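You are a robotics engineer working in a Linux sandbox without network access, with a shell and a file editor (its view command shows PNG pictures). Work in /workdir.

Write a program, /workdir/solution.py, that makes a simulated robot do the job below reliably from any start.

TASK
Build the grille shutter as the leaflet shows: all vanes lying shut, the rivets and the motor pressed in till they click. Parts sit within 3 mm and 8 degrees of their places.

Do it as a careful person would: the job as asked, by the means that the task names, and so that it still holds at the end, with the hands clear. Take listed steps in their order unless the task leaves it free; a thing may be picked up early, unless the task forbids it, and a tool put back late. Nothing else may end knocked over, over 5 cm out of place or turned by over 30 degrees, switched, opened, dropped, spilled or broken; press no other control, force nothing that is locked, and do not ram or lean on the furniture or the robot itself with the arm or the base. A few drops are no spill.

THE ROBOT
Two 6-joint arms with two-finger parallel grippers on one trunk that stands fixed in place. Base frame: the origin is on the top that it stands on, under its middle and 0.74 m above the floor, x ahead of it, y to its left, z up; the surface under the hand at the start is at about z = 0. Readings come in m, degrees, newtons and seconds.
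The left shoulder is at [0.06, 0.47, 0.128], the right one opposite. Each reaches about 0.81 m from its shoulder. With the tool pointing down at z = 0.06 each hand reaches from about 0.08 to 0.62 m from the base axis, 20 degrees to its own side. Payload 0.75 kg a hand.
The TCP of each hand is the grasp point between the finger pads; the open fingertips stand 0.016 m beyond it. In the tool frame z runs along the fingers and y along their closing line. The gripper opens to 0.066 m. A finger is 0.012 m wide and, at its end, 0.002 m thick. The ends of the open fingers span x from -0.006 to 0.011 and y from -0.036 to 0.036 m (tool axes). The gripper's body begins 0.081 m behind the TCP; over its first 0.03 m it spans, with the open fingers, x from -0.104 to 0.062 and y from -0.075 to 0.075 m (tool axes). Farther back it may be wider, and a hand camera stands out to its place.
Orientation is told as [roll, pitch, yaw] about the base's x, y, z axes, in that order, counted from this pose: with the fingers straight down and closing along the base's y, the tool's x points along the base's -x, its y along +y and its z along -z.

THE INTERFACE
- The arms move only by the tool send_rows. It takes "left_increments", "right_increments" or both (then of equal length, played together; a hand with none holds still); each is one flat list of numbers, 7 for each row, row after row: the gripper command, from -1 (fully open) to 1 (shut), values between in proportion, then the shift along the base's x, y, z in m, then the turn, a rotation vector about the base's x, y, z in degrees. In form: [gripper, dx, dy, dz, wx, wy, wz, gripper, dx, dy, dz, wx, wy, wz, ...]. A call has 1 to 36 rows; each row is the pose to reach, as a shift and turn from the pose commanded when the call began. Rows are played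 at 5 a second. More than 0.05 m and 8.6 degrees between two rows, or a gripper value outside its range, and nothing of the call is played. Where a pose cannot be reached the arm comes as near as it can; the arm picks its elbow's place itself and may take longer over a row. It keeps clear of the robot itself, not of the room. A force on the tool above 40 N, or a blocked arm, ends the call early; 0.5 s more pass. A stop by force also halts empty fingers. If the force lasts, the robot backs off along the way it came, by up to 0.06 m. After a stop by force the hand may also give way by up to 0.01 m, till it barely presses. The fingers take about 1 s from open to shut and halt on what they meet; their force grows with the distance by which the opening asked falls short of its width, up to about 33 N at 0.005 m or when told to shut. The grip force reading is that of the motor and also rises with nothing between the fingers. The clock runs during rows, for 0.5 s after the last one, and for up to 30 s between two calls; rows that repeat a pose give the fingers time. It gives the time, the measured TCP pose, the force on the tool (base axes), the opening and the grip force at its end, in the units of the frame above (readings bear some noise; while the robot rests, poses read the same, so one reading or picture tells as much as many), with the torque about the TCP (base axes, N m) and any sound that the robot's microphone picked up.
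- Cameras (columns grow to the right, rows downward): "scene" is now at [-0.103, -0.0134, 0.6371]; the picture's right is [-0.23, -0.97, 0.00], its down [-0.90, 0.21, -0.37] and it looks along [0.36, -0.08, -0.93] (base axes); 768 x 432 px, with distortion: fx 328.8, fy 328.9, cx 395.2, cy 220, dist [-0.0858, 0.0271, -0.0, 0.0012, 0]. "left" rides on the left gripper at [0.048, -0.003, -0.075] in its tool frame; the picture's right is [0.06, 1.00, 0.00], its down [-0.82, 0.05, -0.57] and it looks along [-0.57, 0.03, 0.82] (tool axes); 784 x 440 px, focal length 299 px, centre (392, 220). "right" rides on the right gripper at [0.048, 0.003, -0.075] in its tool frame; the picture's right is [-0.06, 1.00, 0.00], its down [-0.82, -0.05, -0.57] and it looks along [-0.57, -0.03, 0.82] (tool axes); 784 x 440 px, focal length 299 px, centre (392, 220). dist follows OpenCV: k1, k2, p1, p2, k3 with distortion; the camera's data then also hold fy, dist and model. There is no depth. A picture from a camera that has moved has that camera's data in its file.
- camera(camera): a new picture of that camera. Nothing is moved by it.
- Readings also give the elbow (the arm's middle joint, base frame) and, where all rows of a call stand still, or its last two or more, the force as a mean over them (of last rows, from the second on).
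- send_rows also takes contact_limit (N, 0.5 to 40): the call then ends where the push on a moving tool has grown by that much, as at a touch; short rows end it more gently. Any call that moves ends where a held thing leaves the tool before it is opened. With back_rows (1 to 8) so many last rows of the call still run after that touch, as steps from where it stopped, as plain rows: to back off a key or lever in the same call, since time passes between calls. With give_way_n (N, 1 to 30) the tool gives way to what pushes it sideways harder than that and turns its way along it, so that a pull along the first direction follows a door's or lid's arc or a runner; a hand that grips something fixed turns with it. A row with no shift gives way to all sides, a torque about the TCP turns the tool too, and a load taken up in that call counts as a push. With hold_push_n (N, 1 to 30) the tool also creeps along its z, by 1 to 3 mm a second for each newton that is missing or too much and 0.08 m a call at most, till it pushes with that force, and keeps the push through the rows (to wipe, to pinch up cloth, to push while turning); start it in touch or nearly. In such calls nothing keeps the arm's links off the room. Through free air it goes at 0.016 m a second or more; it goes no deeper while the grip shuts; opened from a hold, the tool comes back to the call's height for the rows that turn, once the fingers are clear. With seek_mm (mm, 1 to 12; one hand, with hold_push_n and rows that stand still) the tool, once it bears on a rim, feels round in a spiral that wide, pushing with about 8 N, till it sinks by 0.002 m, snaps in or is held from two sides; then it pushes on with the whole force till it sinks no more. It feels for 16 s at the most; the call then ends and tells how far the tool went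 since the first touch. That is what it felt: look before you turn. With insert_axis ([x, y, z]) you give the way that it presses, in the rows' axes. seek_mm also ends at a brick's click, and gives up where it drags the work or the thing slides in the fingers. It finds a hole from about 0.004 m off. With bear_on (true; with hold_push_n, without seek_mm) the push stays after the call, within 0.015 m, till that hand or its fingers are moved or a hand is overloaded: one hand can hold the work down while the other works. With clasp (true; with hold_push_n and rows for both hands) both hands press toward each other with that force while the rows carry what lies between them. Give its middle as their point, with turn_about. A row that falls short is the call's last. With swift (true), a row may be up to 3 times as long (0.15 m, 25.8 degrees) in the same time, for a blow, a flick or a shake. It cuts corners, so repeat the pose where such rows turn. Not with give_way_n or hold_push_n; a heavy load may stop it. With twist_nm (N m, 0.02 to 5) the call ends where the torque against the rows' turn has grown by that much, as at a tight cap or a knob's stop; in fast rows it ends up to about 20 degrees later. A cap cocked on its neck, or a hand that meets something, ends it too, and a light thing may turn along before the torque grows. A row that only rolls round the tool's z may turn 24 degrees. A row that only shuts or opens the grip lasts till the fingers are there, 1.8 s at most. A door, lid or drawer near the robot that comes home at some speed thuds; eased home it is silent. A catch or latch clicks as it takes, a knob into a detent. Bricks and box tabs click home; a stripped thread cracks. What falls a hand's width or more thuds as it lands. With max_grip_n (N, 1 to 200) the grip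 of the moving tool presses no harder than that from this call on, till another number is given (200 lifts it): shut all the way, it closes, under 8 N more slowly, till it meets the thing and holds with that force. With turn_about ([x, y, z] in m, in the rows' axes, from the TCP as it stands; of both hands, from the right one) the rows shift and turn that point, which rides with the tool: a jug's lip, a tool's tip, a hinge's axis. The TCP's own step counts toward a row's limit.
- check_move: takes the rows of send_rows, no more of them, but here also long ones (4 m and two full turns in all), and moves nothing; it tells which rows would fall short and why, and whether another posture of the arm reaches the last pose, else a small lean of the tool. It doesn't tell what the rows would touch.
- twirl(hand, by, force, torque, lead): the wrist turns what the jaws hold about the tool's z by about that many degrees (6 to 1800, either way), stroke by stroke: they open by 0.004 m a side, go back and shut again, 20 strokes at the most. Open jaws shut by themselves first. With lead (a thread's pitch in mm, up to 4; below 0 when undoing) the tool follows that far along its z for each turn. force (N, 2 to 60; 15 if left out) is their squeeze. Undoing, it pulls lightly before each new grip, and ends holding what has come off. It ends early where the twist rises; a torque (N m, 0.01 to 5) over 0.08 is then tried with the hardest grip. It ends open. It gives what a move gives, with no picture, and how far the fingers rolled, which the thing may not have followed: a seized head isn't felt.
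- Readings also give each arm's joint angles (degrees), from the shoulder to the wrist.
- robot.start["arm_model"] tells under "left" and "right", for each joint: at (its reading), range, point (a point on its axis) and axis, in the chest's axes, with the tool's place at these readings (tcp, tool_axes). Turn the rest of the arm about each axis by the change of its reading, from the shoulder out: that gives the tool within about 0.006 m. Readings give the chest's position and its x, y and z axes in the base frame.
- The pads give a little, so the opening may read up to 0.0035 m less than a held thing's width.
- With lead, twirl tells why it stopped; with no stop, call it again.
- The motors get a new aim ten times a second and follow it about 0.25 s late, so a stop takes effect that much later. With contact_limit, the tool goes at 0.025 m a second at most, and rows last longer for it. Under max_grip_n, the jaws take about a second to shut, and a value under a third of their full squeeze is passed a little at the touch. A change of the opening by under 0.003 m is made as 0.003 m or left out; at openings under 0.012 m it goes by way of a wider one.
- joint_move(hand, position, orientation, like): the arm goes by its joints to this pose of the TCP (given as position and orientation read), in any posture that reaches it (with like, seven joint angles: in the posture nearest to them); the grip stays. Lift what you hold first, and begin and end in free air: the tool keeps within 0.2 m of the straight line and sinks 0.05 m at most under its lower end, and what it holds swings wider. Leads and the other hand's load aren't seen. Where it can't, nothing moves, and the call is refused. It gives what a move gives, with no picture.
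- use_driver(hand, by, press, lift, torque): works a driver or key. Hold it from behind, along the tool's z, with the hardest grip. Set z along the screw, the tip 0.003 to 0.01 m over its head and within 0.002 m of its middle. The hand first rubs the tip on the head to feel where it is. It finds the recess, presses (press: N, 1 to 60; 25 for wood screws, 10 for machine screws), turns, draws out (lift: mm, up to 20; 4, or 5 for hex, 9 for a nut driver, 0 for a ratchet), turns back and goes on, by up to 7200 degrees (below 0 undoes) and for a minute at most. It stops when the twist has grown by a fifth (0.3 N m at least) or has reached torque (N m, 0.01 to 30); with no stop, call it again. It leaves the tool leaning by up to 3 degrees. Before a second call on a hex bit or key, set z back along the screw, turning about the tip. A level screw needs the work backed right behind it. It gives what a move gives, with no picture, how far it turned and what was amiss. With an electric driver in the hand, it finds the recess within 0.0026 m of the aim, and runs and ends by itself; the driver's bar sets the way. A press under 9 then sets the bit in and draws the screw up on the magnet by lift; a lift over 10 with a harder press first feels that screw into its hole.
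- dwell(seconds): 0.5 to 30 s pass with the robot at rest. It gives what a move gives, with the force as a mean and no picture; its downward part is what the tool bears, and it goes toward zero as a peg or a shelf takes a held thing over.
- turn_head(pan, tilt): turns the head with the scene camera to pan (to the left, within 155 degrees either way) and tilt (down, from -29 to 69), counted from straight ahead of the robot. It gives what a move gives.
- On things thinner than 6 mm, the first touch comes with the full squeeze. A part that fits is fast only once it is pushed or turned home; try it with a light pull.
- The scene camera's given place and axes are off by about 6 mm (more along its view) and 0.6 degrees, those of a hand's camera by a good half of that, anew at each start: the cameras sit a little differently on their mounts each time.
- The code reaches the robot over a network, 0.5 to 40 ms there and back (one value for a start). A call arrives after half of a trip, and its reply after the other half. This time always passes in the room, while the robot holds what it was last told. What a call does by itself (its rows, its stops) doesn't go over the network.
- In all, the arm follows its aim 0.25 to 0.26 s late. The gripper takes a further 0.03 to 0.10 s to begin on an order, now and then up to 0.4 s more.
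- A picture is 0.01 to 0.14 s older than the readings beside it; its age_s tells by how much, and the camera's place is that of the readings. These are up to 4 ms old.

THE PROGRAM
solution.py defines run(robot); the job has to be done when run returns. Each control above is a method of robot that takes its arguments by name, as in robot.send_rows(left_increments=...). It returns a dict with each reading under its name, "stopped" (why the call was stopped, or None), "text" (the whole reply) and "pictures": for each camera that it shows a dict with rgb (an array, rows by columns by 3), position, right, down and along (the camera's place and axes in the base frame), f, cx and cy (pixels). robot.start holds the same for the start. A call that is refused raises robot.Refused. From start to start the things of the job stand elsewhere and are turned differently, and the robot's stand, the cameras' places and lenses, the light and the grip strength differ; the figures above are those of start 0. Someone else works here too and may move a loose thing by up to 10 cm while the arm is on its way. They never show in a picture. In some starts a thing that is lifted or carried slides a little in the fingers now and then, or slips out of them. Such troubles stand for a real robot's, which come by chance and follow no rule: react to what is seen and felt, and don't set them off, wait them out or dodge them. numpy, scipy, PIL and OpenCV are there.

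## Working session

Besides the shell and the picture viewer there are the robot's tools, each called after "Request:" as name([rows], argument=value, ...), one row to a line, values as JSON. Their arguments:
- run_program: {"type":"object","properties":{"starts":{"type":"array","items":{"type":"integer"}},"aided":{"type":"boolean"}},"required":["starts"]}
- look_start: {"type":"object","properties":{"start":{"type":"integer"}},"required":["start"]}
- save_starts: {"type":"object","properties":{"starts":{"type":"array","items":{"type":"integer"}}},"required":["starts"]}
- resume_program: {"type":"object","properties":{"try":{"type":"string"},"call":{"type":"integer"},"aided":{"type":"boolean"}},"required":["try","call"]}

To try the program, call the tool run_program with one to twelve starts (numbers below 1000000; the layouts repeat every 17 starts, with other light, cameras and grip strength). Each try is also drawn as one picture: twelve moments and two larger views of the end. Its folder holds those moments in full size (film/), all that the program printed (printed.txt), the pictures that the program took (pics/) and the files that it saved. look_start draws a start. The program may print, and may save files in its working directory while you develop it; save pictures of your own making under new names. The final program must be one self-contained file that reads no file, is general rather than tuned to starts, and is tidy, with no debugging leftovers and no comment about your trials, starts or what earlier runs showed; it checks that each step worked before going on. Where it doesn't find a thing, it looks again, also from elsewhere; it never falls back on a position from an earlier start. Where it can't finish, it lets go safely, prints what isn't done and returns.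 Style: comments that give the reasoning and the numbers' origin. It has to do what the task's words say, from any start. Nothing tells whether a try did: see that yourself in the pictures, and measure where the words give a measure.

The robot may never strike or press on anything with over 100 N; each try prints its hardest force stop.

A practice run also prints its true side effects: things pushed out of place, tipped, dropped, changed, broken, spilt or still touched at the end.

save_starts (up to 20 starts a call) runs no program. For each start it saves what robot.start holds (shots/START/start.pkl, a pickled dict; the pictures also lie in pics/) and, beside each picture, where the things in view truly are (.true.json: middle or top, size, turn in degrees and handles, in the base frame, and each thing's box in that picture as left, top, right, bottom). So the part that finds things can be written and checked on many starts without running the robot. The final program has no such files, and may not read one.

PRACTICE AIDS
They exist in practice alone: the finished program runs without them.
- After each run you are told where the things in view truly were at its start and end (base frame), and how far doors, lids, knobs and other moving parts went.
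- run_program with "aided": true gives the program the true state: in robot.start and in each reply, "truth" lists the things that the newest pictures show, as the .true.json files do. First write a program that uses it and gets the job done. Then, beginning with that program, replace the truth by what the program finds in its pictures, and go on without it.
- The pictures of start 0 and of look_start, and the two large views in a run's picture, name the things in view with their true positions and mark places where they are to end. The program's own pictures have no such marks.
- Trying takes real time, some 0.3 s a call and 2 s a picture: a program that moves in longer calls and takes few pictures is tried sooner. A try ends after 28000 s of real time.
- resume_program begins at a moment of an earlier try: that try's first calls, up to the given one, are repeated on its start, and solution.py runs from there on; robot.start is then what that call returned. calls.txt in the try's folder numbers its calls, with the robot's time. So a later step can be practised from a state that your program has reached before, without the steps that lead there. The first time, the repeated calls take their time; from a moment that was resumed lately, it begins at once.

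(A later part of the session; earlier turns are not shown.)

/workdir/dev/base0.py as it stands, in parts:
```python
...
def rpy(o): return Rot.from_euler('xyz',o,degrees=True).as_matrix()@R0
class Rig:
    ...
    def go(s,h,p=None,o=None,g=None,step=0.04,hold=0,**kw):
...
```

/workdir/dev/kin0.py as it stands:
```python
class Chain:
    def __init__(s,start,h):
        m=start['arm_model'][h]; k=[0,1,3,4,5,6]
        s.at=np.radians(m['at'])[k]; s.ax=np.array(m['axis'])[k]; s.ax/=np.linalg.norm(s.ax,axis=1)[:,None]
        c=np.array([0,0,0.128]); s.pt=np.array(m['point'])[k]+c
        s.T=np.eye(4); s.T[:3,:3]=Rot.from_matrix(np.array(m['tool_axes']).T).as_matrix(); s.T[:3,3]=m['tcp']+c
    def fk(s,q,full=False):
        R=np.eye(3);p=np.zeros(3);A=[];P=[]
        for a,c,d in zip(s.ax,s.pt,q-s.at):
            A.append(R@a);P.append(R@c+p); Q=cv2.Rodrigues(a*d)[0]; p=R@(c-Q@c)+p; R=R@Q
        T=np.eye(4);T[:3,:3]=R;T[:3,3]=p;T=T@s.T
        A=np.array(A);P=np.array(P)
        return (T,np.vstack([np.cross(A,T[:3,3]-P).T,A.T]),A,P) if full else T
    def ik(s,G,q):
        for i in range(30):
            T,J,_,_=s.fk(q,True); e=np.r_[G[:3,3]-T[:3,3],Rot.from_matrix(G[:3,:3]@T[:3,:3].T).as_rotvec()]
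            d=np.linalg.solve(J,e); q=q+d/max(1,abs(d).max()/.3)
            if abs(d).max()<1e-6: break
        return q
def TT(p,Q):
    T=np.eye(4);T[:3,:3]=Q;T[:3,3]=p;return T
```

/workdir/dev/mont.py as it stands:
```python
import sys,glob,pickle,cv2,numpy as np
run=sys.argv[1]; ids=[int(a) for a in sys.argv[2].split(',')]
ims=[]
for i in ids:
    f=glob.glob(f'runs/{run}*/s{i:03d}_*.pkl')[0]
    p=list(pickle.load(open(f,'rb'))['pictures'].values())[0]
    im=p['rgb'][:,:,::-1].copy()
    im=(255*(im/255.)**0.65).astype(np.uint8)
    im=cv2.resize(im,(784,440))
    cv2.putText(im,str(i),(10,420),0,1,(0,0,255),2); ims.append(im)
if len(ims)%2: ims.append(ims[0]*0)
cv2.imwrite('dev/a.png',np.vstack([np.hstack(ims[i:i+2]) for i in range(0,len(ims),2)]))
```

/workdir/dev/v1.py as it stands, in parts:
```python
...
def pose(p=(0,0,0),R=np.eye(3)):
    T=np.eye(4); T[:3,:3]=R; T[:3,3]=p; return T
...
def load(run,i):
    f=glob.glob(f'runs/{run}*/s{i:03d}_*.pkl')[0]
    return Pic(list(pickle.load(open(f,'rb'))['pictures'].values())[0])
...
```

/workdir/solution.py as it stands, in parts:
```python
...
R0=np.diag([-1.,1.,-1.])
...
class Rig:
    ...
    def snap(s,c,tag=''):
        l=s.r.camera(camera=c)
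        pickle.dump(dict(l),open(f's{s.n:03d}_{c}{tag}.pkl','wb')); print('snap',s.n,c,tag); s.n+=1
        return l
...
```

```bash
cd /workdir; python - <<'EOF'
import pickle
D=pickle.load(open('dev/k15.pkl','rb'))
k0=set(pickle.load(open('shots/15/start.pkl','rb')))|{'cmd','kind','truth'}
for i,o in enumerate(D):
    e={k:v for k,v in o['r'].items() if k not in k0 and 'allow' not in k}
    L=[l for l in o['r']['text'].split('\n') if l.split(':')[0] not in k0 and 'allow' not in l]
    if e or L or o['r']['stopped']: print(i,list(e),L,o['r']['stopped'])
EOF
cat dev/base0.py dev/kin0.py | sed 's/^        print(h,.*$/        s.log.append(dict(l,cmd=TT(p,Q),h=h,kind="go"))/' > solution.py; cat >> solution.py <<'EOF'
def rows(R,h,Ts,kind):
    p0,Q0=R.cmd[h]
    R.last=R.r.send_rows(**{h+'_increments':[float(v) for T in Ts for v in [R.g[h],*(T[:3,3]-p0),*Rot.from_matrix(T[:3,:3]@Q0.T).as_rotvec(degrees=True)]]})
    R.cmd[h]=(Ts[-1][:3,3],Ts[-1][:3,:3]); R.log.append(dict(R.last,cmd=Ts[-1],h=h,kind=kind))
def run(robot):
    R=Rig(robot); rng=np.random.default_rng(1)
    R.go('left',[0.25,0.32,0.25],[0,0,0])
    h='right'; C=Chain(robot.start,h)
    p=np.array([.2,-.05,.08]); o=[0,12,0]
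    R.go(h,p,o,hold=2); G=TT(p,rpy(o))
    q0=C.ik(G,np.radians(R.last[h+'_joint angles'])[[0,1,3,4,5,6]])
    for k in range(12): rows(R,h,[G],'still')
    for d in np.r_[np.arange(0,1.5,.1),np.arange(1.5,-1.5,-.1),np.arange(-1.5,1.5,.1)]:
        rows(R,h,[C.fk(q0+np.radians(d)*np.array([1,-1,1,1,1,1]))],'ramp')
    for sc,n,rep in((1,16,1),(2,16,1),(1.3,16,2),(2,34,1)):
      for k in range(12):
        G=TT(p+rng.uniform(-.003,.003,3),rpy(o)); q=C.ik(G,q0)
        amp=np.radians([.8,-1.,1.,.5,.5,.5])*sc
        rows(R,h,[C.fk(q+amp*(-1)**i*(1-i/n)) for i in range(n) for _ in range(rep)]+[G],f'dither {sc} {n} {rep}')
    for n in (1,4,10):
      for k in range(12):
        G=TT(p+rng.uniform(-.003,.003,3),rpy(o)); q=C.ik(G,q0)
        amp=np.radians([1.5,-2,2,1.5,1.5,1.5])
        rows(R,h,[C.fk(q+amp)]*2+[C.fk(q+amp*(1-i/n)) for i in range(n)]+[G]*3,f'oneway {n}')
    pickle.dump(R.log,open('log.pkl','wb'))
EOF
```

```text
0 ['left_mean force', 'right_mean force'] ['left_mean force: [-4.73, 8.12, -2.41]', 'right_mean force: [2.68, 3.24, 2.5]'] None
1 ['left_mean force', 'right_mean force'] ['left_mean force: [2.84, -7.76, 0.61]', 'right_mean force: [2.62, 3.27, 2.32]'] None
2 ['left_mean force', 'right_mean force'] ['left_mean force: [0.33, -1.66, 0.59]', 'right_mean force: [2.19, 3.31, 1.89]'] None
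3 ['left_mean force', 'right_mean force'] ['left_mean force: [-1.15, 5.58, -0.49]', 'right_mean force: [1.95, 2.79, 1.66]'] None
4 ['left_mean force', 'right_mean force'] ['left_mean force: [-3.5, 7.31, -1.92]', 'right_mean force: [1.97, 2.49, 1.76]'] None
5 ['left_mean force', 'right_mean force'] ['left_mean force: [0.64, -10.36, 1.23]', 'right_mean force: [1.74, 1.68, 1.15]'] None
6 ['left_mean force', 'right_mean force'] ['left_mean force: [1.56, -8.02, -0.29]', 'right_mean force: [1.53, 2.42, 1.39]'] None
7 ['left_mean force', 'right_mean force'] ['left_mean force: [-1.15, 8.18, -1.03]', 'right_mean force: [1.15, 2.39, 1.0]'] None
8 ['left hand out of reach, approached as far as the arm can'] ['left hand out of reach, approached as far as the arm can: row 2 (row 2: joint 5 at its end (1 is at the shoulder); short by 0.007 m and 1.0 degrees)'] None
9 ['left_mean force', 'right_mean force'] ['left_mean force: [5.2, -12.32, 1.55]', 'right_mean force: [0.89, 1.99, 0.92]'] None
10 ['left_mean force', 'right_mean force'] ['left_mean force: [3.95, -9.91, 0.71]', 'right_mean force: [1.36, 1.94, 0.7]'] None
11 ['left_mean force', 'right_mean force'] ['left_mean force: [-1.59, 11.28, -1.37]', 'right_mean force: [1.11, 1.48, 0.66]'] None
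12 ['left_mean force', 'right_mean force'] ['left_mean force: [1.39, -5.78, 0.07]', 'right_mean force: [1.09, 1.44, 0.55]'] None
13 ['left_mean force', 'right_mean force'] ['left_mean force: [1.37, -7.21, 0.72]', 'right_mean force: [0.4, 1.14, 0.61]'] None
14 ['left_mean force', 'right_mean force'] ['left_mean force: [-3.48, 8.39, -2.04]', 'right_mean force: [0.55, 1.46, 0.62]'] None
15 ['left_mean force', 'right_mean force'] ['left_mean force: [3.62, -8.28, -0.72]', 'right_mean force: [0.45, 1.15, 0.19]'] None
16 ['left_mean force', 'right_mean force'] ['left_mean force: [0.43, -0.82, 1.6]', 'right_mean force: [0.9, 0.98, 0.21]'] None
17 ['left_mean force', 'right_mean force'] ['left_mean force: [-0.19, 1.83, 1.29]', 'right_mean force: [0.6, 0.95, 0.46]'] None
18 ['left_mean force', 'right_mean force'] ['left_mean force: [1.17, -3.6, 1.21]', 'right_mean force: [0.79, 1.03, 0.36]'] None
19 ['left_mean force', 'right_mean force'] ['left_mean force: [-0.49, 0.68, -0.05]', 'right_mean force: [0.42, 0.56, 0.37]'] None
20 ['left_mean force', 'right_mean force'] ['left_mean force: [0.82, -2.07, -0.22]', 'right_mean force: [0.76, 0.8, 0.17]'] None
21 ['left_mean force', 'right_mean force'] ['left_mean force: [0.28, -0.01, 1.54]', 'right_mean force: [0.43, 1.0, 0.5]'] None
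22 ['left_mean force', 'right_mean force'] ['left_mean force: [2.26, -5.94, -1.56]', 'right_mean force: [0.52, 0.98, 0.12]'] None
23 ['left_mean force', 'right_mean force'] ['left_mean force: [1.97, -4.24, -2.21]', 'right_mean force: [0.28, 0.79, 0.26]'] None
24 ['left_mean force', 'right_mean force'] ['left_mean force: [-1.17, 4.0, 0.64]', 'right_mean force: [0.41, 1.13, 0.13]'] None
25 ['left_mean force', 'right_mean force'] ['left_mean force: [-0.5, 1.84, 1.27]', 'right_mean force: [0.56, 0.79, 0.0]'] None
26 ['left_mean force', 'right_mean force'] ['left_mean force: [-1.7, 5.3, -0.57]', 'right_mean force: [0.64, 0.64, -0.01]'] None
27 ['left_mean force', 'right_mean force'] ['left_mean force: [-1.73, 5.29, -0.25]', 'right_mean force: [0.25, 0.59, 0.23]'] None
28 ['left_mean force', 'right_mean force'] ['left_mean force: [0.06, -1.17, 1.68]', 'right_mean force: [0.33, 0.64, 0.11]'] None
29 ['left_mean force', 'right_mean force'] ['left_mean force: [-0.25, 1.55, 0.6]', 'right_mean force: [0.27, 0.96, -0.03]'] None
30 ['left_mean force', 'right_mean force'] ['left_mean force: [0.22, -0.6, 1.33]', 'right_mean force: [0.56, 0.49, 0.13]'] None
31 ['left_mean force', 'right_mean force'] ['left_mean force: [-0.89, 1.63, 0.73]', 'right_mean force: [0.14, 0.43, -0.29]'] None
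32 ['left_mean force', 'right_mean force'] ['left_mean force: [-0.06, -0.21, 0.96]', 'right_mean force: [0.19, 0.65, 0.14]'] None
33 ['left_mean force', 'right_mean force'] ['left_mean force: [-0.59, 1.15, 0.55]', 'right_mean force: [0.45, 0.37, -0.28]'] None
34 ['left_mean force', 'right_mean force'] ['left_mean force: [0.28, -0.46, 0.84]', 'right_mean force: [0.69, 0.82, -0.15]'] None
35 ['left_mean force', 'right_mean force'] ['left_mean force: [0.81, -2.37, 1.41]', 'right_mean force: [0.22, 0.57, 0.27]'] None
36 ['left_mean force', 'right_mean force'] ['left_mean force: [-0.15, 0.8, -0.11]', 'right_mean force: [0.45, 0.49, 0.01]'] None
37 ['left_mean force', 'right_mean force'] ['left_mean force: [-1.42, 4.18, -0.48]', 'right_mean force: [0.14, 0.23, -0.1]'] None
38 ['left_mean force', 'right_mean force'] ['left_mean force: [-1.35, 3.08, -0.04]', 'right_mean force: [0.15, 0.37, 0.01]'] None
39 ['left_mean force', 'right_mean force'] ['left_mean force: [0.09, -0.92, 0.48]', 'right_mean force: [0.47, 0.71, 0.1]'] None
40 ['left_mean force', 'right_mean force'] ['left_mean force: [0.6, -1.45, 0.67]', 'right_mean force: [0.43, 0.21, 0.06]'] None
41 ['left_mean force', 'right_mean force'] ['left_mean force: [-0.09, -0.91, -2.33]', 'right_mean force: [-1.43, -8.09, -1.59]'] None
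42 ['left_mean force', 'right_mean force'] ['left_mean force: [-0.06, -0.58, -2.17]', 'right_mean force: [2.22, 8.72, 0.43]'] None
43 ['left_mean force', 'right_mean force'] ['left_mean force: [0.34, -1.25, -1.43]', 'right_mean force: [0.32, 0.17, -2.76]'] None
44 ['left_mean force', 'right_mean force'] ['left_mean force: [0.06, -1.55, -1.85]', 'right_mean force: [-4.09, -10.27, -2.25]'] None
45 ['left_mean force', 'right_mean force'] ['left_mean force: [0.34, -1.49, -1.36]', 'right_mean force: [3.55, 10.14, -0.11]'] None
46 ['left_mean force', 'right_mean force'] ['left_mean force: [0.65, -1.82, -1.25]', 'right_mean force: [2.16, 6.37, 0.71]'] None
47 ['left_mean force', 'right_mean force'] ['left_mean force: [0.66, -1.17, -1.24]', 'right_mean force: [-2.52, -6.54, -1.04]'] None
48 ['left_mean force', 'right_mean force'] ['left_mean force: [0.77, -1.18, -0.79]', 'right_mean force: [3.62, 7.68, -0.01]'] None
49 ['left_mean force', 'right_mean force'] ['left_mean force: [0.58, -1.27, -0.6]', 'right_mean force: [-2.37, -10.35, -2.07]'] None
50 ['left_mean force', 'right_mean force'] ['left_mean force: [0.78, -1.63, -0.62]', 'right_mean force: [1.27, 6.58, -0.22]'] None
51 ['left_mean force', 'right_mean force'] ['left_mean force: [0.81, -1.42, -0.55]', 'right_mean force: [-4.05, -7.32, -1.74]'] None
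52 ['left_mean force', 'right_mean force'] ['left_mean force: [0.56, -1.22, -0.57]', 'right_mean force: [1.44, 2.5, 1.83]'] None
53 ['left_mean force', 'right_mean force'] ['left_mean force: [0.53, -1.17, -0.25]', 'right_mean force: [3.17, 8.51, 0.74]'] None
54 ['left_mean force', 'right_mean force'] ['left_mean force: [0.43, -1.05, -0.31]', 'right_mean force: [-3.43, -8.58, -1.27]'] None
55 ['left_mean force', 'right_mean force'] ['left_mean force: [0.37, -1.13, -0.05]', 'right_mean force: [-2.77, -10.15, -0.89]'] None
56 ['left_mean force', 'right_mean force'] ['left_mean force: [0.67, -0.87, -0.4]', 'right_mean force: [3.12, 12.77, 1.1]'] None
57 ['left_mean force', 'right_mean force'] ['left_mean force: [0.37, -0.78, -0.21]', 'right_mean force: [2.55, 6.91, -0.7]'] None
```

Request:
run_program(starts=[15])

```text
start 15: the program ran to its end; ended at 428 s after 173 calls; force stops 0; side effects: none; picture: runs/007_start15/film.png
truly, at the start (base frame, m): shutter frame middle [0.193, -0.017, 0.015], turned -79.0 degrees; drive vane middle [0.239, 0.167, 0.009], turned -89.0 degrees; shutter vane middle [0.234, 0.251, 0.009], turned -83.0 degrees; shutter vane middle [0.01, 0.17, 0.009], turned -86.0 degrees; shutter vane middle [0.029, 0.27, 0.009], turned -72.0 degrees; keeper bar middle [-0.033, -0.167, 0.006], turned -93.0 degrees; keeper bar middle [0.049, -0.308, 0.006], turned -82.0 degrees; push rivet middle [0.188, -0.273, 0.022], turned -100.0 degrees; push rivet middle [0.181, -0.316, 0.022], turned -100.0 degrees; shutter motor middle [0.286, -0.221, 0.018], turned -81.0 degrees; leaflet middle [0.494, 0.054, 0.133], turned -94.0 degrees; rivet holder middle [0.185, -0.294, 0.013], turned -100.0 degrees; parts bin middle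 [0.49, 0.45, 0.063], turned -93.0 degrees
truly, at the end (base frame, m): shutter frame middle [0.193, -0.017, 0.015], turned -79.0 degrees; drive vane middle [0.239, 0.167, 0.009], turned -89.0 degrees; shutter vane middle [0.234, 0.251, 0.009], turned -83.0 degrees; shutter vane middle [0.01, 0.17, 0.009], turned -86.0 degrees; shutter vane middle [0.029, 0.27, 0.009], turned -72.0 degrees; keeper bar middle [-0.033, -0.167, 0.006], turned -93.0 degrees; keeper bar middle [0.049, -0.308, 0.006], turned -82.0 degrees; push rivet middle [0.188, -0.273, 0.022], turned -100.0 degrees; push rivet middle [0.181, -0.316, 0.022], turned -100.0 degrees; shutter motor middle [0.286, -0.221, 0.018], turned -81.0 degrees; rivet holder middle [0.185, -0.294, 0.013], turned -100.0 degrees; leaflet middle [0.494, 0.054, 0.133], turned -94.0 degrees; parts bin middle [0.49, 0.45, 0.063], turned -93.0 degrees
```

```bash
cd /workdir; cat > dev/k3.py <<'EOF'
import sys; sys.path.insert(0,'dev')
from v1 import *
exec(open('dev/base0.py').read()); exec(open('dev/kin0.py').read())
np.set_printoptions(suppress=True,precision=2,linewidth=170)
L=pickle.load(open('runs/007_start15/log.pkl','rb'))[1:]; start=pickle.load(open(f'shots/15/start.pkl','rb')); h='right'; C=Chain(start,h)
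Q=[];QC=[];TAU=[];E=[]
for r in L:
    a=np.radians(r[h+'_joint angles'])[[0,1,3,4,5,6]]; T=pose(r[h+'_position'],rpy(r[h+'_orientation']))
    q=C.ik(T,a);Q.append(q);QC.append(C.ik(r['cmd'],a));TAU.append(C.fk(q,True)[1].T@np.r_[r[h+'_force'],r[h+'_moment']]);E.append((T-r['cmd'])[:3,3]*1e3)
Q,QC,TAU,E=np.degrees(Q),np.degrees(QC),np.array(TAU),np.array(E);K=np.array([r['kind'] for r in L])
for j in range(6):
    c=np.polyfit((Q-QC)[:,j],TAU[:,j],1); print(j,'kp/deg',c[0].round(3),'zero at',(-c[1]/c[0]).round(2),'res deg',(np.std(TAU[:,j]-np.polyval(c,(Q-QC)[:,j]))/c[0]).round(2))
for k in dict.fromkeys(K): m=K==k; print(k.ljust(16),(Q-QC)[m].mean(0),(Q-QC)[m].std(0),E[m].mean(0),E[m].std(0))
m=(K=='ramp')|(K=='still'); im=np.full((600,1200,3),255,np.uint8)
for j in range(6):
    x0,y0=400*(j%3)+10,300*(j//3)+150
    for v,c in((QC[m,j]-QC[m,j][0],(0,0,0)),(Q[m,j]-QC[m,j][0],(0,0,255)),(TAU[m,j]/abs(TAU[m,j]).max(),(255,0,0))):
        cv2.polylines(im,[np.c_[x0+4.3*np.arange(len(v)),y0-90*v].astype(np.int32)],False,c,1,cv2.LINE_AA)
print(abs(TAU[m]).max(0))
cv2.imwrite('dev/a.png',im)
EOF
python dev/k3.py
```

```text
0 kp/deg 0.944 zero at 0.05 res deg 0.31
1 kp/deg -0.036 zero at 6.03 res deg -8.93
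2 kp/deg 1.367 zero at 0.88 res deg 0.83
3 kp/deg 0.451 zero at -0.28 res deg 0.32
4 kp/deg 0.984 zero at -0.88 res deg 0.91
5 kp/deg 0.209 zero at 0.35 res deg 0.22
go               [-0.1  -1.72  2.89 -0.34 -1.05  0.06] [0. 0. 0. 0. 0. 0.] [ -2.1 -10.1  -0.8] [0. 0. 0.]
still            [-0.09 -1.61  2.71 -0.31 -1.04  0.08] [0.01 0.04 0.08 0.02 0.03 0.01] [-1.92 -9.27 -0.76] [0.07 0.39 0.06]
ramp             [ 0.08 -0.41  1.29 -0.41 -0.59  0.33] [0.3  0.56 0.38 0.17 0.3  0.23] [-1.   -4.46 -3.25] [2.93 1.21 3.08]
dither 1 16 1    [ 0.11 -0.24  1.04 -0.35 -0.48  0.24] [0.08 0.18 0.15 0.06 0.12 0.13] [-1.12 -3.55 -3.35] [0.54 0.61 1.4 ]
dither 2 16 1    [ 0.13 -0.16  0.99 -0.39 -0.43  0.37] [0.1  0.23 0.3  0.07 0.16 0.09] [-1.18 -3.58 -3.75] [0.73 1.13 1.01]
dither 1.3 16 2  [ 0.05 -0.14  1.01 -0.37 -0.48  0.26] [0.1  0.11 0.14 0.07 0.08 0.09] [-0.59 -3.69 -3.97] [0.72 0.71 0.86]
dither 2 34 1    [ 0.12 -0.17  0.99 -0.36 -0.39  0.36] [0.04 0.14 0.17 0.04 0.14 0.18] [-1.24 -3.68 -3.61] [0.44 0.59 1.27]
oneway 1         [ 0.39 -0.85  1.37 -0.27 -0.26  0.64] [0.11 0.16 0.28 0.07 0.28 0.2 ] [-4.16 -4.62 -0.07] [0.85 0.77 0.83]
oneway 4         [ 0.42 -0.86  1.47 -0.25 -0.3   0.57] [0.11 0.14 0.3  0.09 0.24 0.16] [-4.61 -4.8  -0.41] [0.81 0.78 0.65]
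oneway 10        [ 0.47 -0.84  1.41 -0.27 -0.26  0.58] [0.1  0.09 0.15 0.09 0.16 0.13] [-4.86 -4.57 -0.29] [0.78 0.41 0.41]
[1.09 0.98 2.26 0.42 1.72 0.13]
```

View /workdir/dev/a.png

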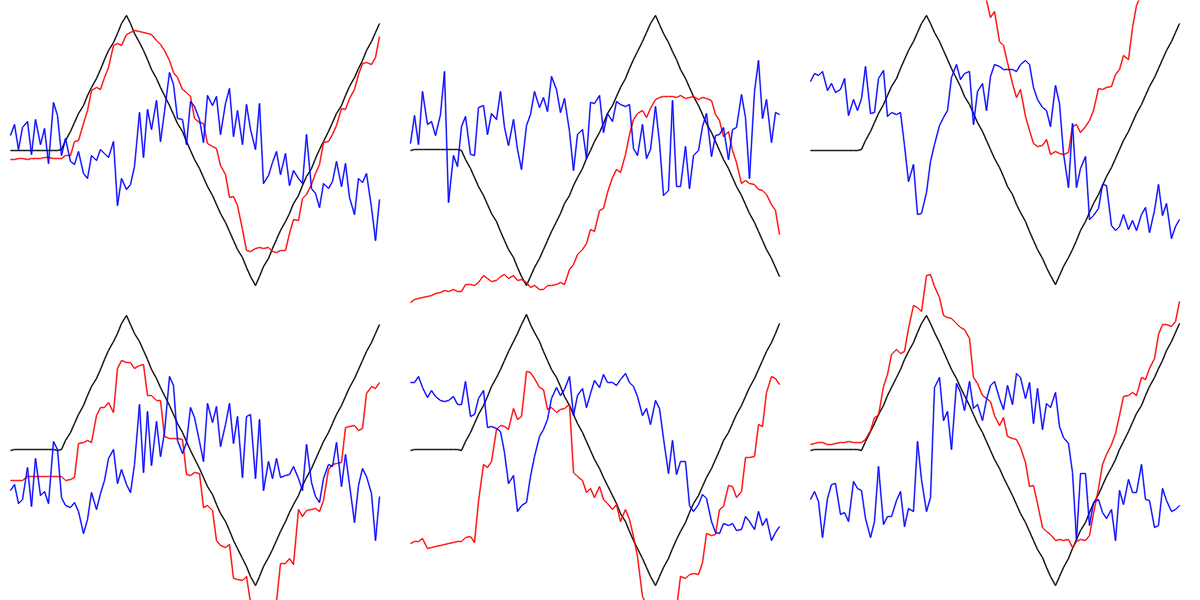

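```bash
cd /workdir; python - <<'EOF'
s=open('solution.py').read()
s=s[:s.index("    for k in range(12): rows(R,h,[G],'still')")]+'''
    amp=np.radians([.8,-1.,1.,.5,.5,.5])*1.5
    def centre(): rows(R,h,[C.fk(q0+amp*(-1)**i*(1-i/16)) for i in range(16) for _ in range(2)]+[G],'centre')
    for j in range(5):
        centre(); e=np.eye(6)[j]
        for d in np.arange(40)*.04: rows(R,h,[C.fk(q0+np.radians(d)*e)],f'ramp{j}')
        centre()
        for d in np.arange(30)*.07: rows(R,h,[C.fk(q0+np.radians(d)*e),G],f'pulse{j}')
    pickle.dump(R.log,open('log.pkl','wb'))
'''
open('solution.py','w').write(s)
EOF
```

```text
(no output)
```

Request:
run_program(starts=[15])

```text
start 15: the program ran to its end; ended at 359 s after 362 calls; force stops 0; side effects: none; picture: runs/008_start15/film.png
truly, at the start (base frame, m): shutter frame middle [0.193, -0.017, 0.015], turned -79.0 degrees; drive vane middle [0.239, 0.167, 0.009], turned -89.0 degrees; shutter vane middle [0.234, 0.251, 0.009], turned -83.0 degrees; shutter vane middle [0.01, 0.17, 0.009], turned -86.0 degrees; shutter vane middle [0.029, 0.27, 0.009], turned -72.0 degrees; keeper bar middle [-0.033, -0.167, 0.006], turned -93.0 degrees; keeper bar middle [0.049, -0.308, 0.006], turned -82.0 degrees; push rivet middle [0.188, -0.273, 0.022], turned -100.0 degrees; push rivet middle [0.181, -0.316, 0.022], turned -100.0 degrees; shutter motor middle [0.286, -0.221, 0.018], turned -81.0 degrees; leaflet middle [0.494, 0.054, 0.133], turned -94.0 degrees; rivet holder middle [0.185, -0.294, 0.013], turned -100.0 degrees; parts bin middle [0.49, 0.45, 0.063], turned -93.0 degrees
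truly, at the end (base frame, m): shutter frame middle [0.193, -0.017, 0.015], turned -79.0 degrees; drive vane middle [0.239, 0.167, 0.009], turned -89.0 degrees; shutter vane middle [0.234, 0.251, 0.009], turned -83.0 degrees; shutter vane middle [0.01, 0.17, 0.009], turned -86.0 degrees; shutter vane middle [0.029, 0.27, 0.009], turned -72.0 degrees; keeper bar middle [-0.033, -0.167, 0.006], turned -93.0 degrees; keeper bar middle [0.049, -0.308, 0.006], turned -82.0 degrees; push rivet middle [0.188, -0.273, 0.022], turned -100.0 degrees; push rivet middle [0.181, -0.316, 0.022], turned -100.0 degrees; shutter motor middle [0.286, -0.221, 0.018], turned -81.0 degrees; rivet holder middle [0.185, -0.294, 0.013], turned -100.0 degrees; leaflet middle [0.494, 0.054, 0.133], turned -94.0 degrees; parts bin middle [0.49, 0.45, 0.063], turned -93.0 degrees
```

```bash
cd /workdir; cat > dev/k4.py <<'EOF'
import sys; sys.path.insert(0,'dev')
from v1 import *
exec(open('dev/base0.py').read()); exec(open('dev/kin0.py').read())
np.set_printoptions(suppress=True,precision=2,linewidth=170)
L=pickle.load(open('runs/008_start15/log.pkl','rb'))[1:]; start=pickle.load(open(f'shots/15/start.pkl','rb')); h='right'; C=Chain(start,h)
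Q=[];QC=[]
for r in L:
    a=np.radians(r[h+'_joint angles'])[[0,1,3,4,5,6]]; T=pose(r[h+'_position'],rpy(r[h+'_orientation']))
    Q.append(C.ik(T,a));QC.append(C.ik(r['cmd'],a))
Q,QC=np.degrees(Q),np.degrees(QC);K=np.array([r['kind'] for r in L]); q0=QC[0]
im=np.full((640,1500,3),255,np.uint8)
for row,k in enumerate(('ramp','pulse')):
  for j in range(5):
    m=K==f'{k}{j}'; x0,y0=300*j+10,320*row+290
    for y in np.arange(0,1.7,.2): cv2.line(im,(x0,int(y0-170*y)),(x0+280,int(y0-170*y)),(220,220,220))
    for v,c in [(Q[m,i]-Q[m,i][0],(200,170,120)) for i in range(6) if i!=j]+[((QC[m,j]-q0[j])*(1-.5*row),(0,0,0)),(Q[m,j]-Q[m,j][0],(0,0,255))]:
        cv2.polylines(im,[np.c_[x0+7*np.arange(len(v)),y0-170*v].astype(np.int32)],False,c,1,cv2.LINE_AA)
print((Q-q0)[K=='centre'])
cv2.imwrite('dev/a.png',im)
EOF
python dev/k4.py
```

```text
[[ 0.07 -0.38  1.08 -0.35 -0.38  0.22]
 [ 0.13  0.12  0.87 -0.32 -0.47  0.32]
 [ 0.32 -0.4   1.3  -0.45 -0.6   0.56]
 [ 0.1   0.04  0.28 -0.36 -0.03  0.42]
 [ 0.15  0.08 -0.02 -0.29  0.28  0.41]
 [ 0.3   0.41  0.13 -0.06  0.1   0.41]
 [ 0.24  0.39  0.48 -0.27 -0.02  0.44]
 [ 0.3   0.72  0.22 -0.46 -0.17  0.43]
 [ 0.24  0.83  0.34 -0.31  0.02  0.29]
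 [ 0.54  0.76  0.15 -0.36 -0.1   0.45]]
```

View /workdir/dev/a.png

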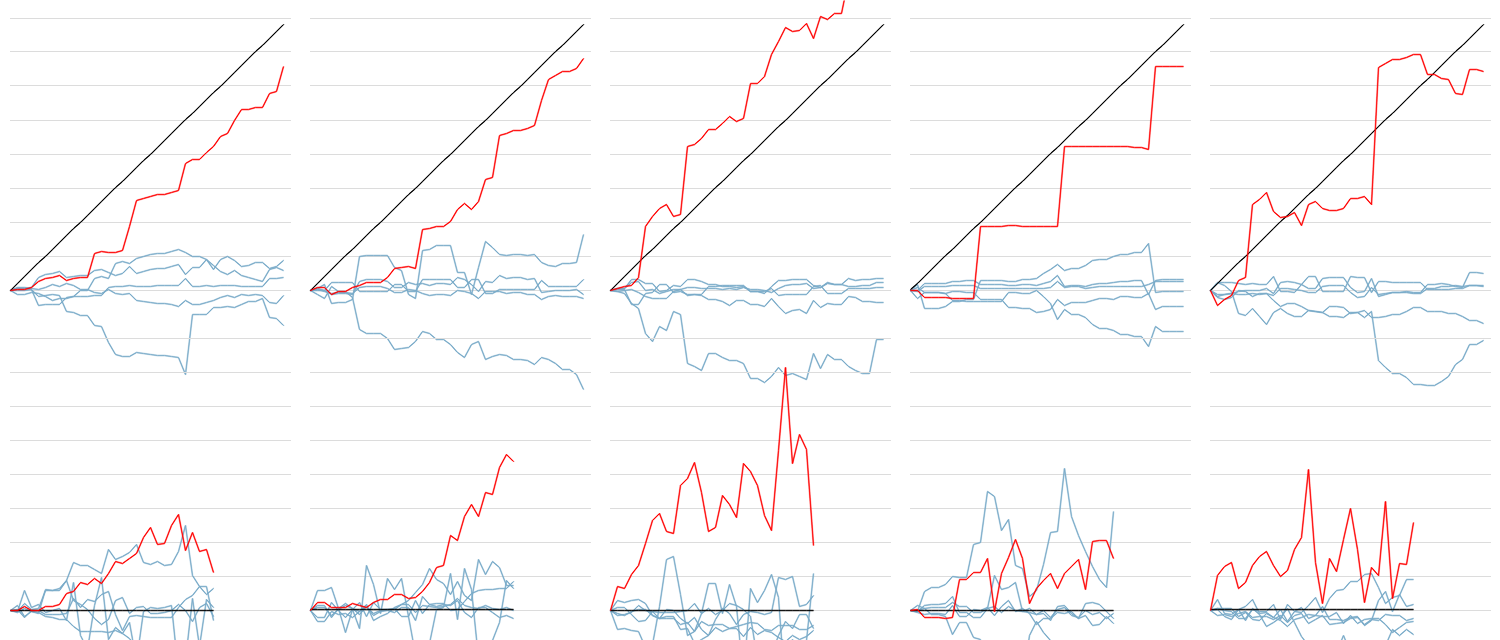

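View /workdir/runs/008_start15/film.png

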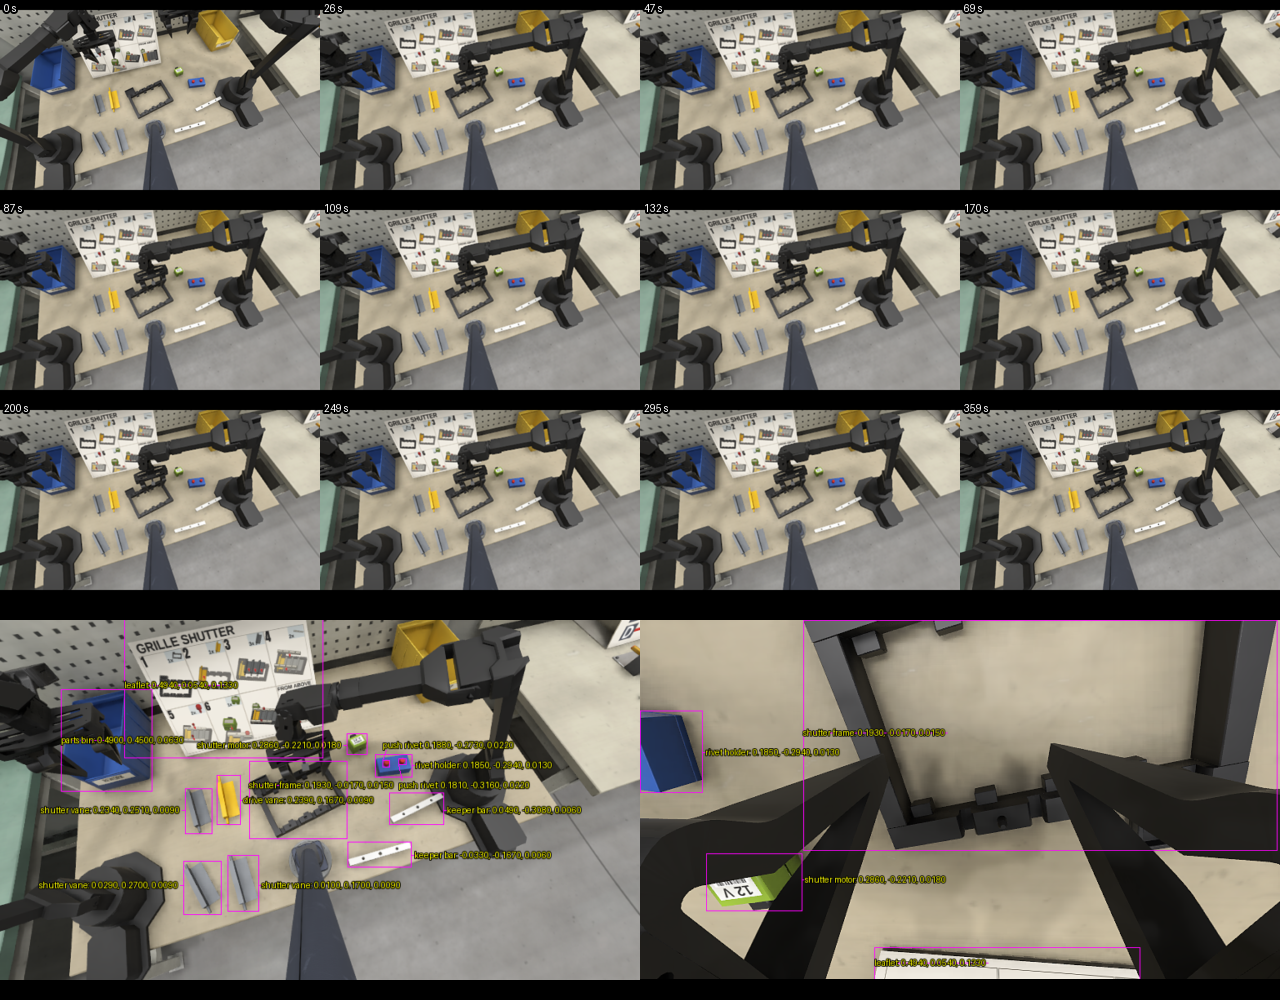

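```bash
cd /workdir; ls runs/008_start15/film
```

```text
00_0s.png
01_26s.png
02_47s.png
03_69s.png
04_87s.png
05_109s.png
06_132s.png
07_170s.png
08_200s.png
09_249s.png
10_295s.png
11_359s.png
```

```bash
cd /workdir; python - <<'EOF'
s=open('solution.py').read()
s=s[:s.index("def run(robot)")].replace("; print('snap',s.n,c,tag)","")+'''
def run(robot):
    R=Rig(robot); rng=np.random.default_rng(1)
    R.go('left',[0.25,0.32,0.25],[0,0,0])
    R.go('left',[0.1,0.2,0.2],[0,-55,-90]); R.go('right',[0.2,-0.1,0.1],[0,0,0]); R.snap('left')
    R.go('right',[0.2,-0.1,0.1],[0,0,90]); R.snap('left')
    R.go('left',[0.25,0.32,0.25],[0,0,0])
    h='right'; C=Chain(robot.start,h)
    def chk(pts):
        p0,Q0=R.cmd[h]
        r=robot.check_move(right_increments=[float(v) for p,o in pts for v in [0.5,*(np.array(p)-p0),*Rot.from_matrix(rpy(o)@Q0.T).as_rotvec(degrees=True)]])
        print(pts[0],pts[-1][0],r['text'][:230])
    for o in ([0,0,90],[0,0,0]):
        R.go(h,[.15,0,.08],o)
        chk([([round(.13-.005*k,3),0,.04],o) for k in range(20)])
    R.go(h,[.15,-.25,.1],[0,0,90]); R.go(h,[0,-.25,.1],[0,0,90])
    chk([([0,round(-.2+.005*k,3),.02],[0,0,90]) for k in range(20)])
    chk([([0.06,round(-.26-.005*k,3),.02],[0,0,90]) for k in range(26)])
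    chk([([0.06,round(-.26-.005*k,3),.08],[0,0,90]) for k in range(26)])
    R.go(h,[.15,-.25,.1],[0,0,90])
    p=np.array([.2,-.05,.08]); o=[0,0,0]
    R.go(h,p,o,hold=2); G=TT(p,rpy(o))
    def now():
        T=TT(*R.pose(h)); return T,C.ik(T,np.radians(R.last[h+'_joint angles'])[[0,1,3,4,5,6]])
    out={}
    for mode in 'ABCD':
        out[mode]=[]
        for k in range(6):
            G=TT(p+rng.uniform(-.005,.005,3),rpy(o)); qg=C.ik(G,now()[1]); E=[]; side=np.zeros(6)
            for it in range(12):
                T,q=now(); qc=C.ik(TT(*R.cmd[h]),q); e=qg-q; db=np.radians([.3,.6,.45,.1,.15,.25])
                if mode=='A': Ts=[C.fk(qc+.8*e)]
                if mode=='B':
                    s=np.where(abs(e)>np.radians([.04,.06,.1,.15,.15,.3]),np.sign(e),0)
                    Ts=[C.fk(qc+.7*e+.5*db*(s-side))]; side=s
                if mode=='C':
                    a=db*np.array([1,-1,1,1,1,1])*1.1; Ts=[C.fk(qc+.7*e+a*x) for x in (1,-1,1,-1,.9,-.8,.7,-.6,0)]
                if mode=='D':
                    a=db*np.array([1,-1,1,1,1,1])*.7; Ts=[C.fk(qc+.7*e+a*x) for x in (1,-1,1,-1,0)]
                rows(R,h,Ts,mode); E.append((now()[0]-G)[:3,3]*1e3)
            out[mode].append(E)
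    pickle.dump(out,open('log.pkl','wb'))
'''
open('solution.py','w').write(s)
EOF
```

```text
(no output)
```

Request:
run_program(starts=[14])

```text
start 14: the program ran to its end; ended at 410 s after 306 calls; force stops 0; side effects: none; picture: runs/009_start14/film.png
truly, at the start (base frame, m): shutter frame middle [0.156, 0.002, 0.015], turned -92.0 degrees; drive vane middle [0.257, 0.197, 0.009], turned -98.0 degrees; shutter vane middle [0.232, 0.281, 0.009], turned -87.0 degrees; shutter vane middle [0.082, 0.167, 0.009], turned -96.0 degrees; shutter vane middle [0.058, 0.282, 0.009], turned -101.0 degrees; keeper bar middle [0.005, -0.21, 0.006], turned -94.0 degrees; keeper bar middle [0.069, -0.312, 0.006], turned -71.0 degrees; push rivet middle [0.199, -0.292, 0.022], turned -72.0 degrees; push rivet middle [0.213, -0.334, 0.022], turned -72.0 degrees; shutter motor middle [0.289, -0.233, 0.018], turned -96.0 degrees; leaflet middle [0.487, -0.112, 0.133], turned -95.0 degrees; rivet holder middle [0.206, -0.313, 0.013], turned -72.0 degrees; parts bin middle [0.49, 0.45, 0.063], turned -93.0 degrees
truly, at the end (base frame, m): shutter frame middle [0.156, 0.002, 0.015], turned -92.0 degrees; drive vane middle [0.257, 0.197, 0.009], turned -98.0 degrees; shutter vane middle [0.232, 0.281, 0.009], turned -87.0 degrees; shutter vane middle [0.082, 0.167, 0.009], turned -96.0 degrees; shutter vane middle [0.058, 0.282, 0.009], turned -101.0 degrees; keeper bar middle [0.005, -0.21, 0.006], turned -94.0 degrees; keeper bar middle [0.069, -0.312, 0.006], turned -71.0 degrees; push rivet middle [0.199, -0.292, 0.022], turned -72.0 degrees; push rivet middle [0.213, -0.334, 0.022], turned -72.0 degrees; shutter motor middle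 [0.289, -0.233, 0.018], turned -96.0 degrees; rivet holder middle [0.206, -0.313, 0.013], turned -72.0 degrees; leaflet middle [0.487, -0.112, 0.133], turned -95.0 degrees; parts bin middle [0.49, 0.45, 0.063], turned -93.0 degrees
([0.13, 0, 0.04], [0, 0, 90]) [0.035, 0, 0.04] right hand would fall short: row 9, 10, 11, 12, 13, 14, 15, 16, 17, 18, 19, 20 (row 9: the arm would meet the robot's body; short by 0.006 m and 0.0 degrees; no clear posture reaches the last pose from here)
([0.13, 0, 0.04], [0, 0, 0]) [0.035, 0, 0.04] right hand would fall short: row 14, 15, 16, 17, 18, 19, 20 (row 14: the arm would meet the robot's body; short by 0.007 m and 0.0 degrees; no clear posture reaches the last pose from here)
([0, -0.2, 0.02], [0, 0, 90]) [0, -0.105, 0.02] right hand would fall short: row 16, 17, 18, 19, 20 (row 16: the arm would meet the robot's body; short by 0.007 m and 0.0 degrees; no clear posture reaches the last pose from here; it does with the tool turned by [11.0, 11.0, 0.0
([0.06, -0.26, 0.02], [0, 0, 90]) [0.06, -0.385, 0.02] right hand would fall short: row 17, 18, 19, 20, 21, 22, 23, 24, 25, 26 (row 17: the arm would meet the robot's body; short by 0.008 m and 0.0 degrees; no clear posture reaches the last pose from here)
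([0.06, -0.26, 0.08], [0, 0, 90]) [0.06, -0.385, 0.08] right hand would fall short: row 20, 21, 22, 23, 24, 25, 26 (row 20: the arm would meet the robot's body; short by 0.007 m and 0.0 degrees; no clear posture reaches the last pose from here)
```

```bash
cd /workdir; python dev/mont.py 009 0,1; python - <<'EOF'
import pickle,numpy as np
np.set_printoptions(suppress=True,precision=1,linewidth=170)
for m,E in pickle.load(open('runs/009_start14/log.pkl','rb')).items():
    E=np.array(E); print(m,np.sqrt((E[:,4:]**2).mean((0,1))).round(2).tolist()); print(np.hypot(E[...,0],E[...,1]))
EOF
```

```text
A [0.55, 0.92, 1.26]
[[2.3 0.7 1.4 1.6 1.9 2.  1.4 0.6 1.  0.4 0.4 0.7]
 [2.8 0.9 1.5 2.2 2.2 1.7 0.6 0.5 1.  0.7 0.8 1. ]
 [0.5 0.9 0.6 1.1 1.4 1.1 0.5 0.4 0.5 0.8 0.7 0.6]
 [3.5 0.8 0.7 1.5 0.6 1.  0.3 0.5 0.6 1.  1.  0.6]
 [3.3 0.1 2.6 1.7 1.5 0.9 1.1 1.  0.9 0.5 0.2 0.2]
 [4.6 0.8 0.9 1.6 1.9 1.1 0.2 1.7 1.8 0.8 1.2 1.5]]
B [0.62, 0.89, 0.83]
[[3.7 1.6 0.2 0.2 0.5 0.5 1.6 1.3 0.9 0.5 0.3 0.1]
 [1.5 1.5 0.3 0.  0.4 0.4 0.5 0.2 0.3 0.2 0.6 2. ]
 [4.  2.7 0.9 0.9 2.1 0.3 0.1 1.7 2.1 0.9 1.6 1.4]
 [5.8 2.6 0.7 1.7 1.1 1.  1.1 0.5 1.  1.1 0.8 0.2]
 [2.6 1.2 0.8 0.6 1.  1.2 1.2 1.2 1.3 1.5 0.3 0.4]
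 [3.5 0.8 0.5 1.4 1.4 1.2 1.1 0.3 1.4 1.6 2.  0.4]]
C [0.45, 0.81, 0.84]
[[0.9 0.2 0.7 0.7 1.  0.4 0.3 0.2 0.4 0.3 0.1 0.4]
 [0.6 1.1 0.3 1.8 0.3 0.4 0.4 0.5 0.3 0.5 1.3 0.8]
 [3.4 1.8 0.8 1.1 0.3 0.2 1.9 1.2 0.7 1.8 0.8 1. ]
 [2.1 1.2 0.4 0.4 0.2 0.2 0.4 1.7 0.2 0.3 0.5 0.2]
 [2.  1.2 1.4 0.9 1.  2.5 1.  0.9 1.8 0.7 1.4 0.8]
 [4.2 2.6 0.5 0.6 0.7 1.6 1.  0.5 0.3 0.9 0.4 0.9]]
D [0.67, 0.88, 0.99]
[[4.9 0.4 0.9 0.6 0.6 0.3 0.3 1.3 1.2 0.2 1.  0.9]
 [3.7 1.5 0.5 0.1 0.7 0.8 1.1 1.  0.7 0.7 0.6 0.2]
 [3.6 1.1 0.5 0.8 1.1 0.8 0.7 0.3 0.3 0.6 0.9 0.4]
 [4.3 2.1 0.5 0.9 1.  1.6 1.8 0.7 1.5 2.9 1.1 1. ]
 [3.5 2.1 0.8 0.6 1.3 1.3 0.6 0.8 1.7 1.4 1.4 1.1]
 [3.9 0.7 0.6 1.2 1.6 1.5 1.1 1.3 0.7 0.6 0.1 1.9]]
```

View /workdir/dev/a.png

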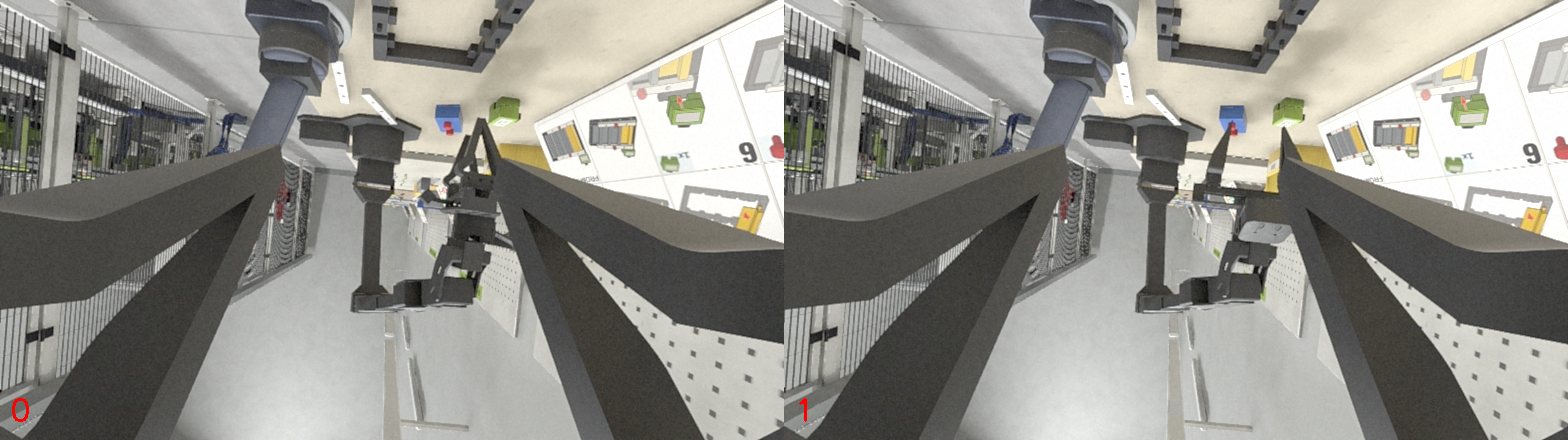

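```bash
cd /workdir; python - <<'EOF'
s=open('solution.py').read()
s=s[:s.index("def run(robot)")]+'''
def run(robot):
    R=Rig(robot); rng=np.random.default_rng(1)
    R.go('left',[0.25,0.32,0.25],[0,0,0])
    h='right'; C=Chain(robot.start,h)
    p=np.array([.2,-.05,.08]); o=[0,12,0]
    R.go(h,p,o,hold=2); G=TT(p,rpy(o))
    q0=C.ik(G,np.radians(R.last[h+'_joint angles'])[[0,1,3,4,5,6]])
    amp=np.radians([.8,-1.,1.,.5,.5,.5])*1.5
    def centre(): rows(R,h,[C.fk(q0+amp*(-1)**i*(1-i/16)) for i in range(16)]+[G],'centre')
    E=np.radians(np.eye(6)); ds=np.arange(30)*.04
    centre()
    for d in ds: rows(R,h,[TT(p+[0,0,.0001],rpy(o)),G],'0')
    centre()
    for d in ds: rows(R,h,[G]*3,'1')
    centre()
    for d in ds: rows(R,h,[C.fk(q0+d*E[3])]*4,'2')
    centre()
    for d in ds: rows(R,h,[C.fk(q0+d*E[3]+1.2*E[5]),C.fk(q0+d*E[3])],'3')
    centre()
    for d in ds: rows(R,h,[C.fk(q0+d*E[3]+4*E[5]),C.fk(q0+d*E[3])],'4')
    centre()
    for d in ds:
        q=q0+d*E[3]; T=C.fk(q)
        try:
            R.last=robot.joint_move(hand=h,position=T[:3,3].tolist(),orientation=Rot.from_matrix(T[:3,:3]@R0).as_euler('xyz',degrees=True).tolist(),like=np.insert(np.degrees(q),2,0).tolist())
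            R.log.append(dict(R.last,cmd=T,h=h,kind='5'))
        except robot.Refused as e: print(e); break
    print(R.log[-1]['time']-R.log[-2]['time'])
    pickle.dump(R.log,open('log.pkl','wb'))
'''
open('solution.py','w').write(s)
s=open('dev/k4.py').read().replace('008','010')
s=s[:s.index('im=np.full')]+'''
im=np.full((700,1200,3),255,np.uint8)
cols=[(255,0,0),(0,160,0),(200,0,200),(0,0,255),(0,160,255),(160,160,0)]
for k in range(6):
    m=K==str(k); x0,y0=400*(k%3)+10,350*(k//3)+240
    if not m.any(): continue
    for y in np.arange(-.6,1.3,.2): cv2.line(im,(x0,int(y0-170*y)),(x0+360,int(y0-170*y)),(220,220,220))
    for v,c in [(Q[m,i]-Q[m,i][0],cols[i]) for i in range(6)]:
        cv2.polylines(im,[np.c_[x0+12*np.arange(len(v)),y0-170*v].astype(np.int32)],False,c,1,cv2.LINE_AA)
    print(k,(Q-QC)[m].mean(0))
cv2.imwrite('dev/a.png',im)
'''
open('dev/k5.py','w').write(s)
EOF
```

```text
(no output)
```

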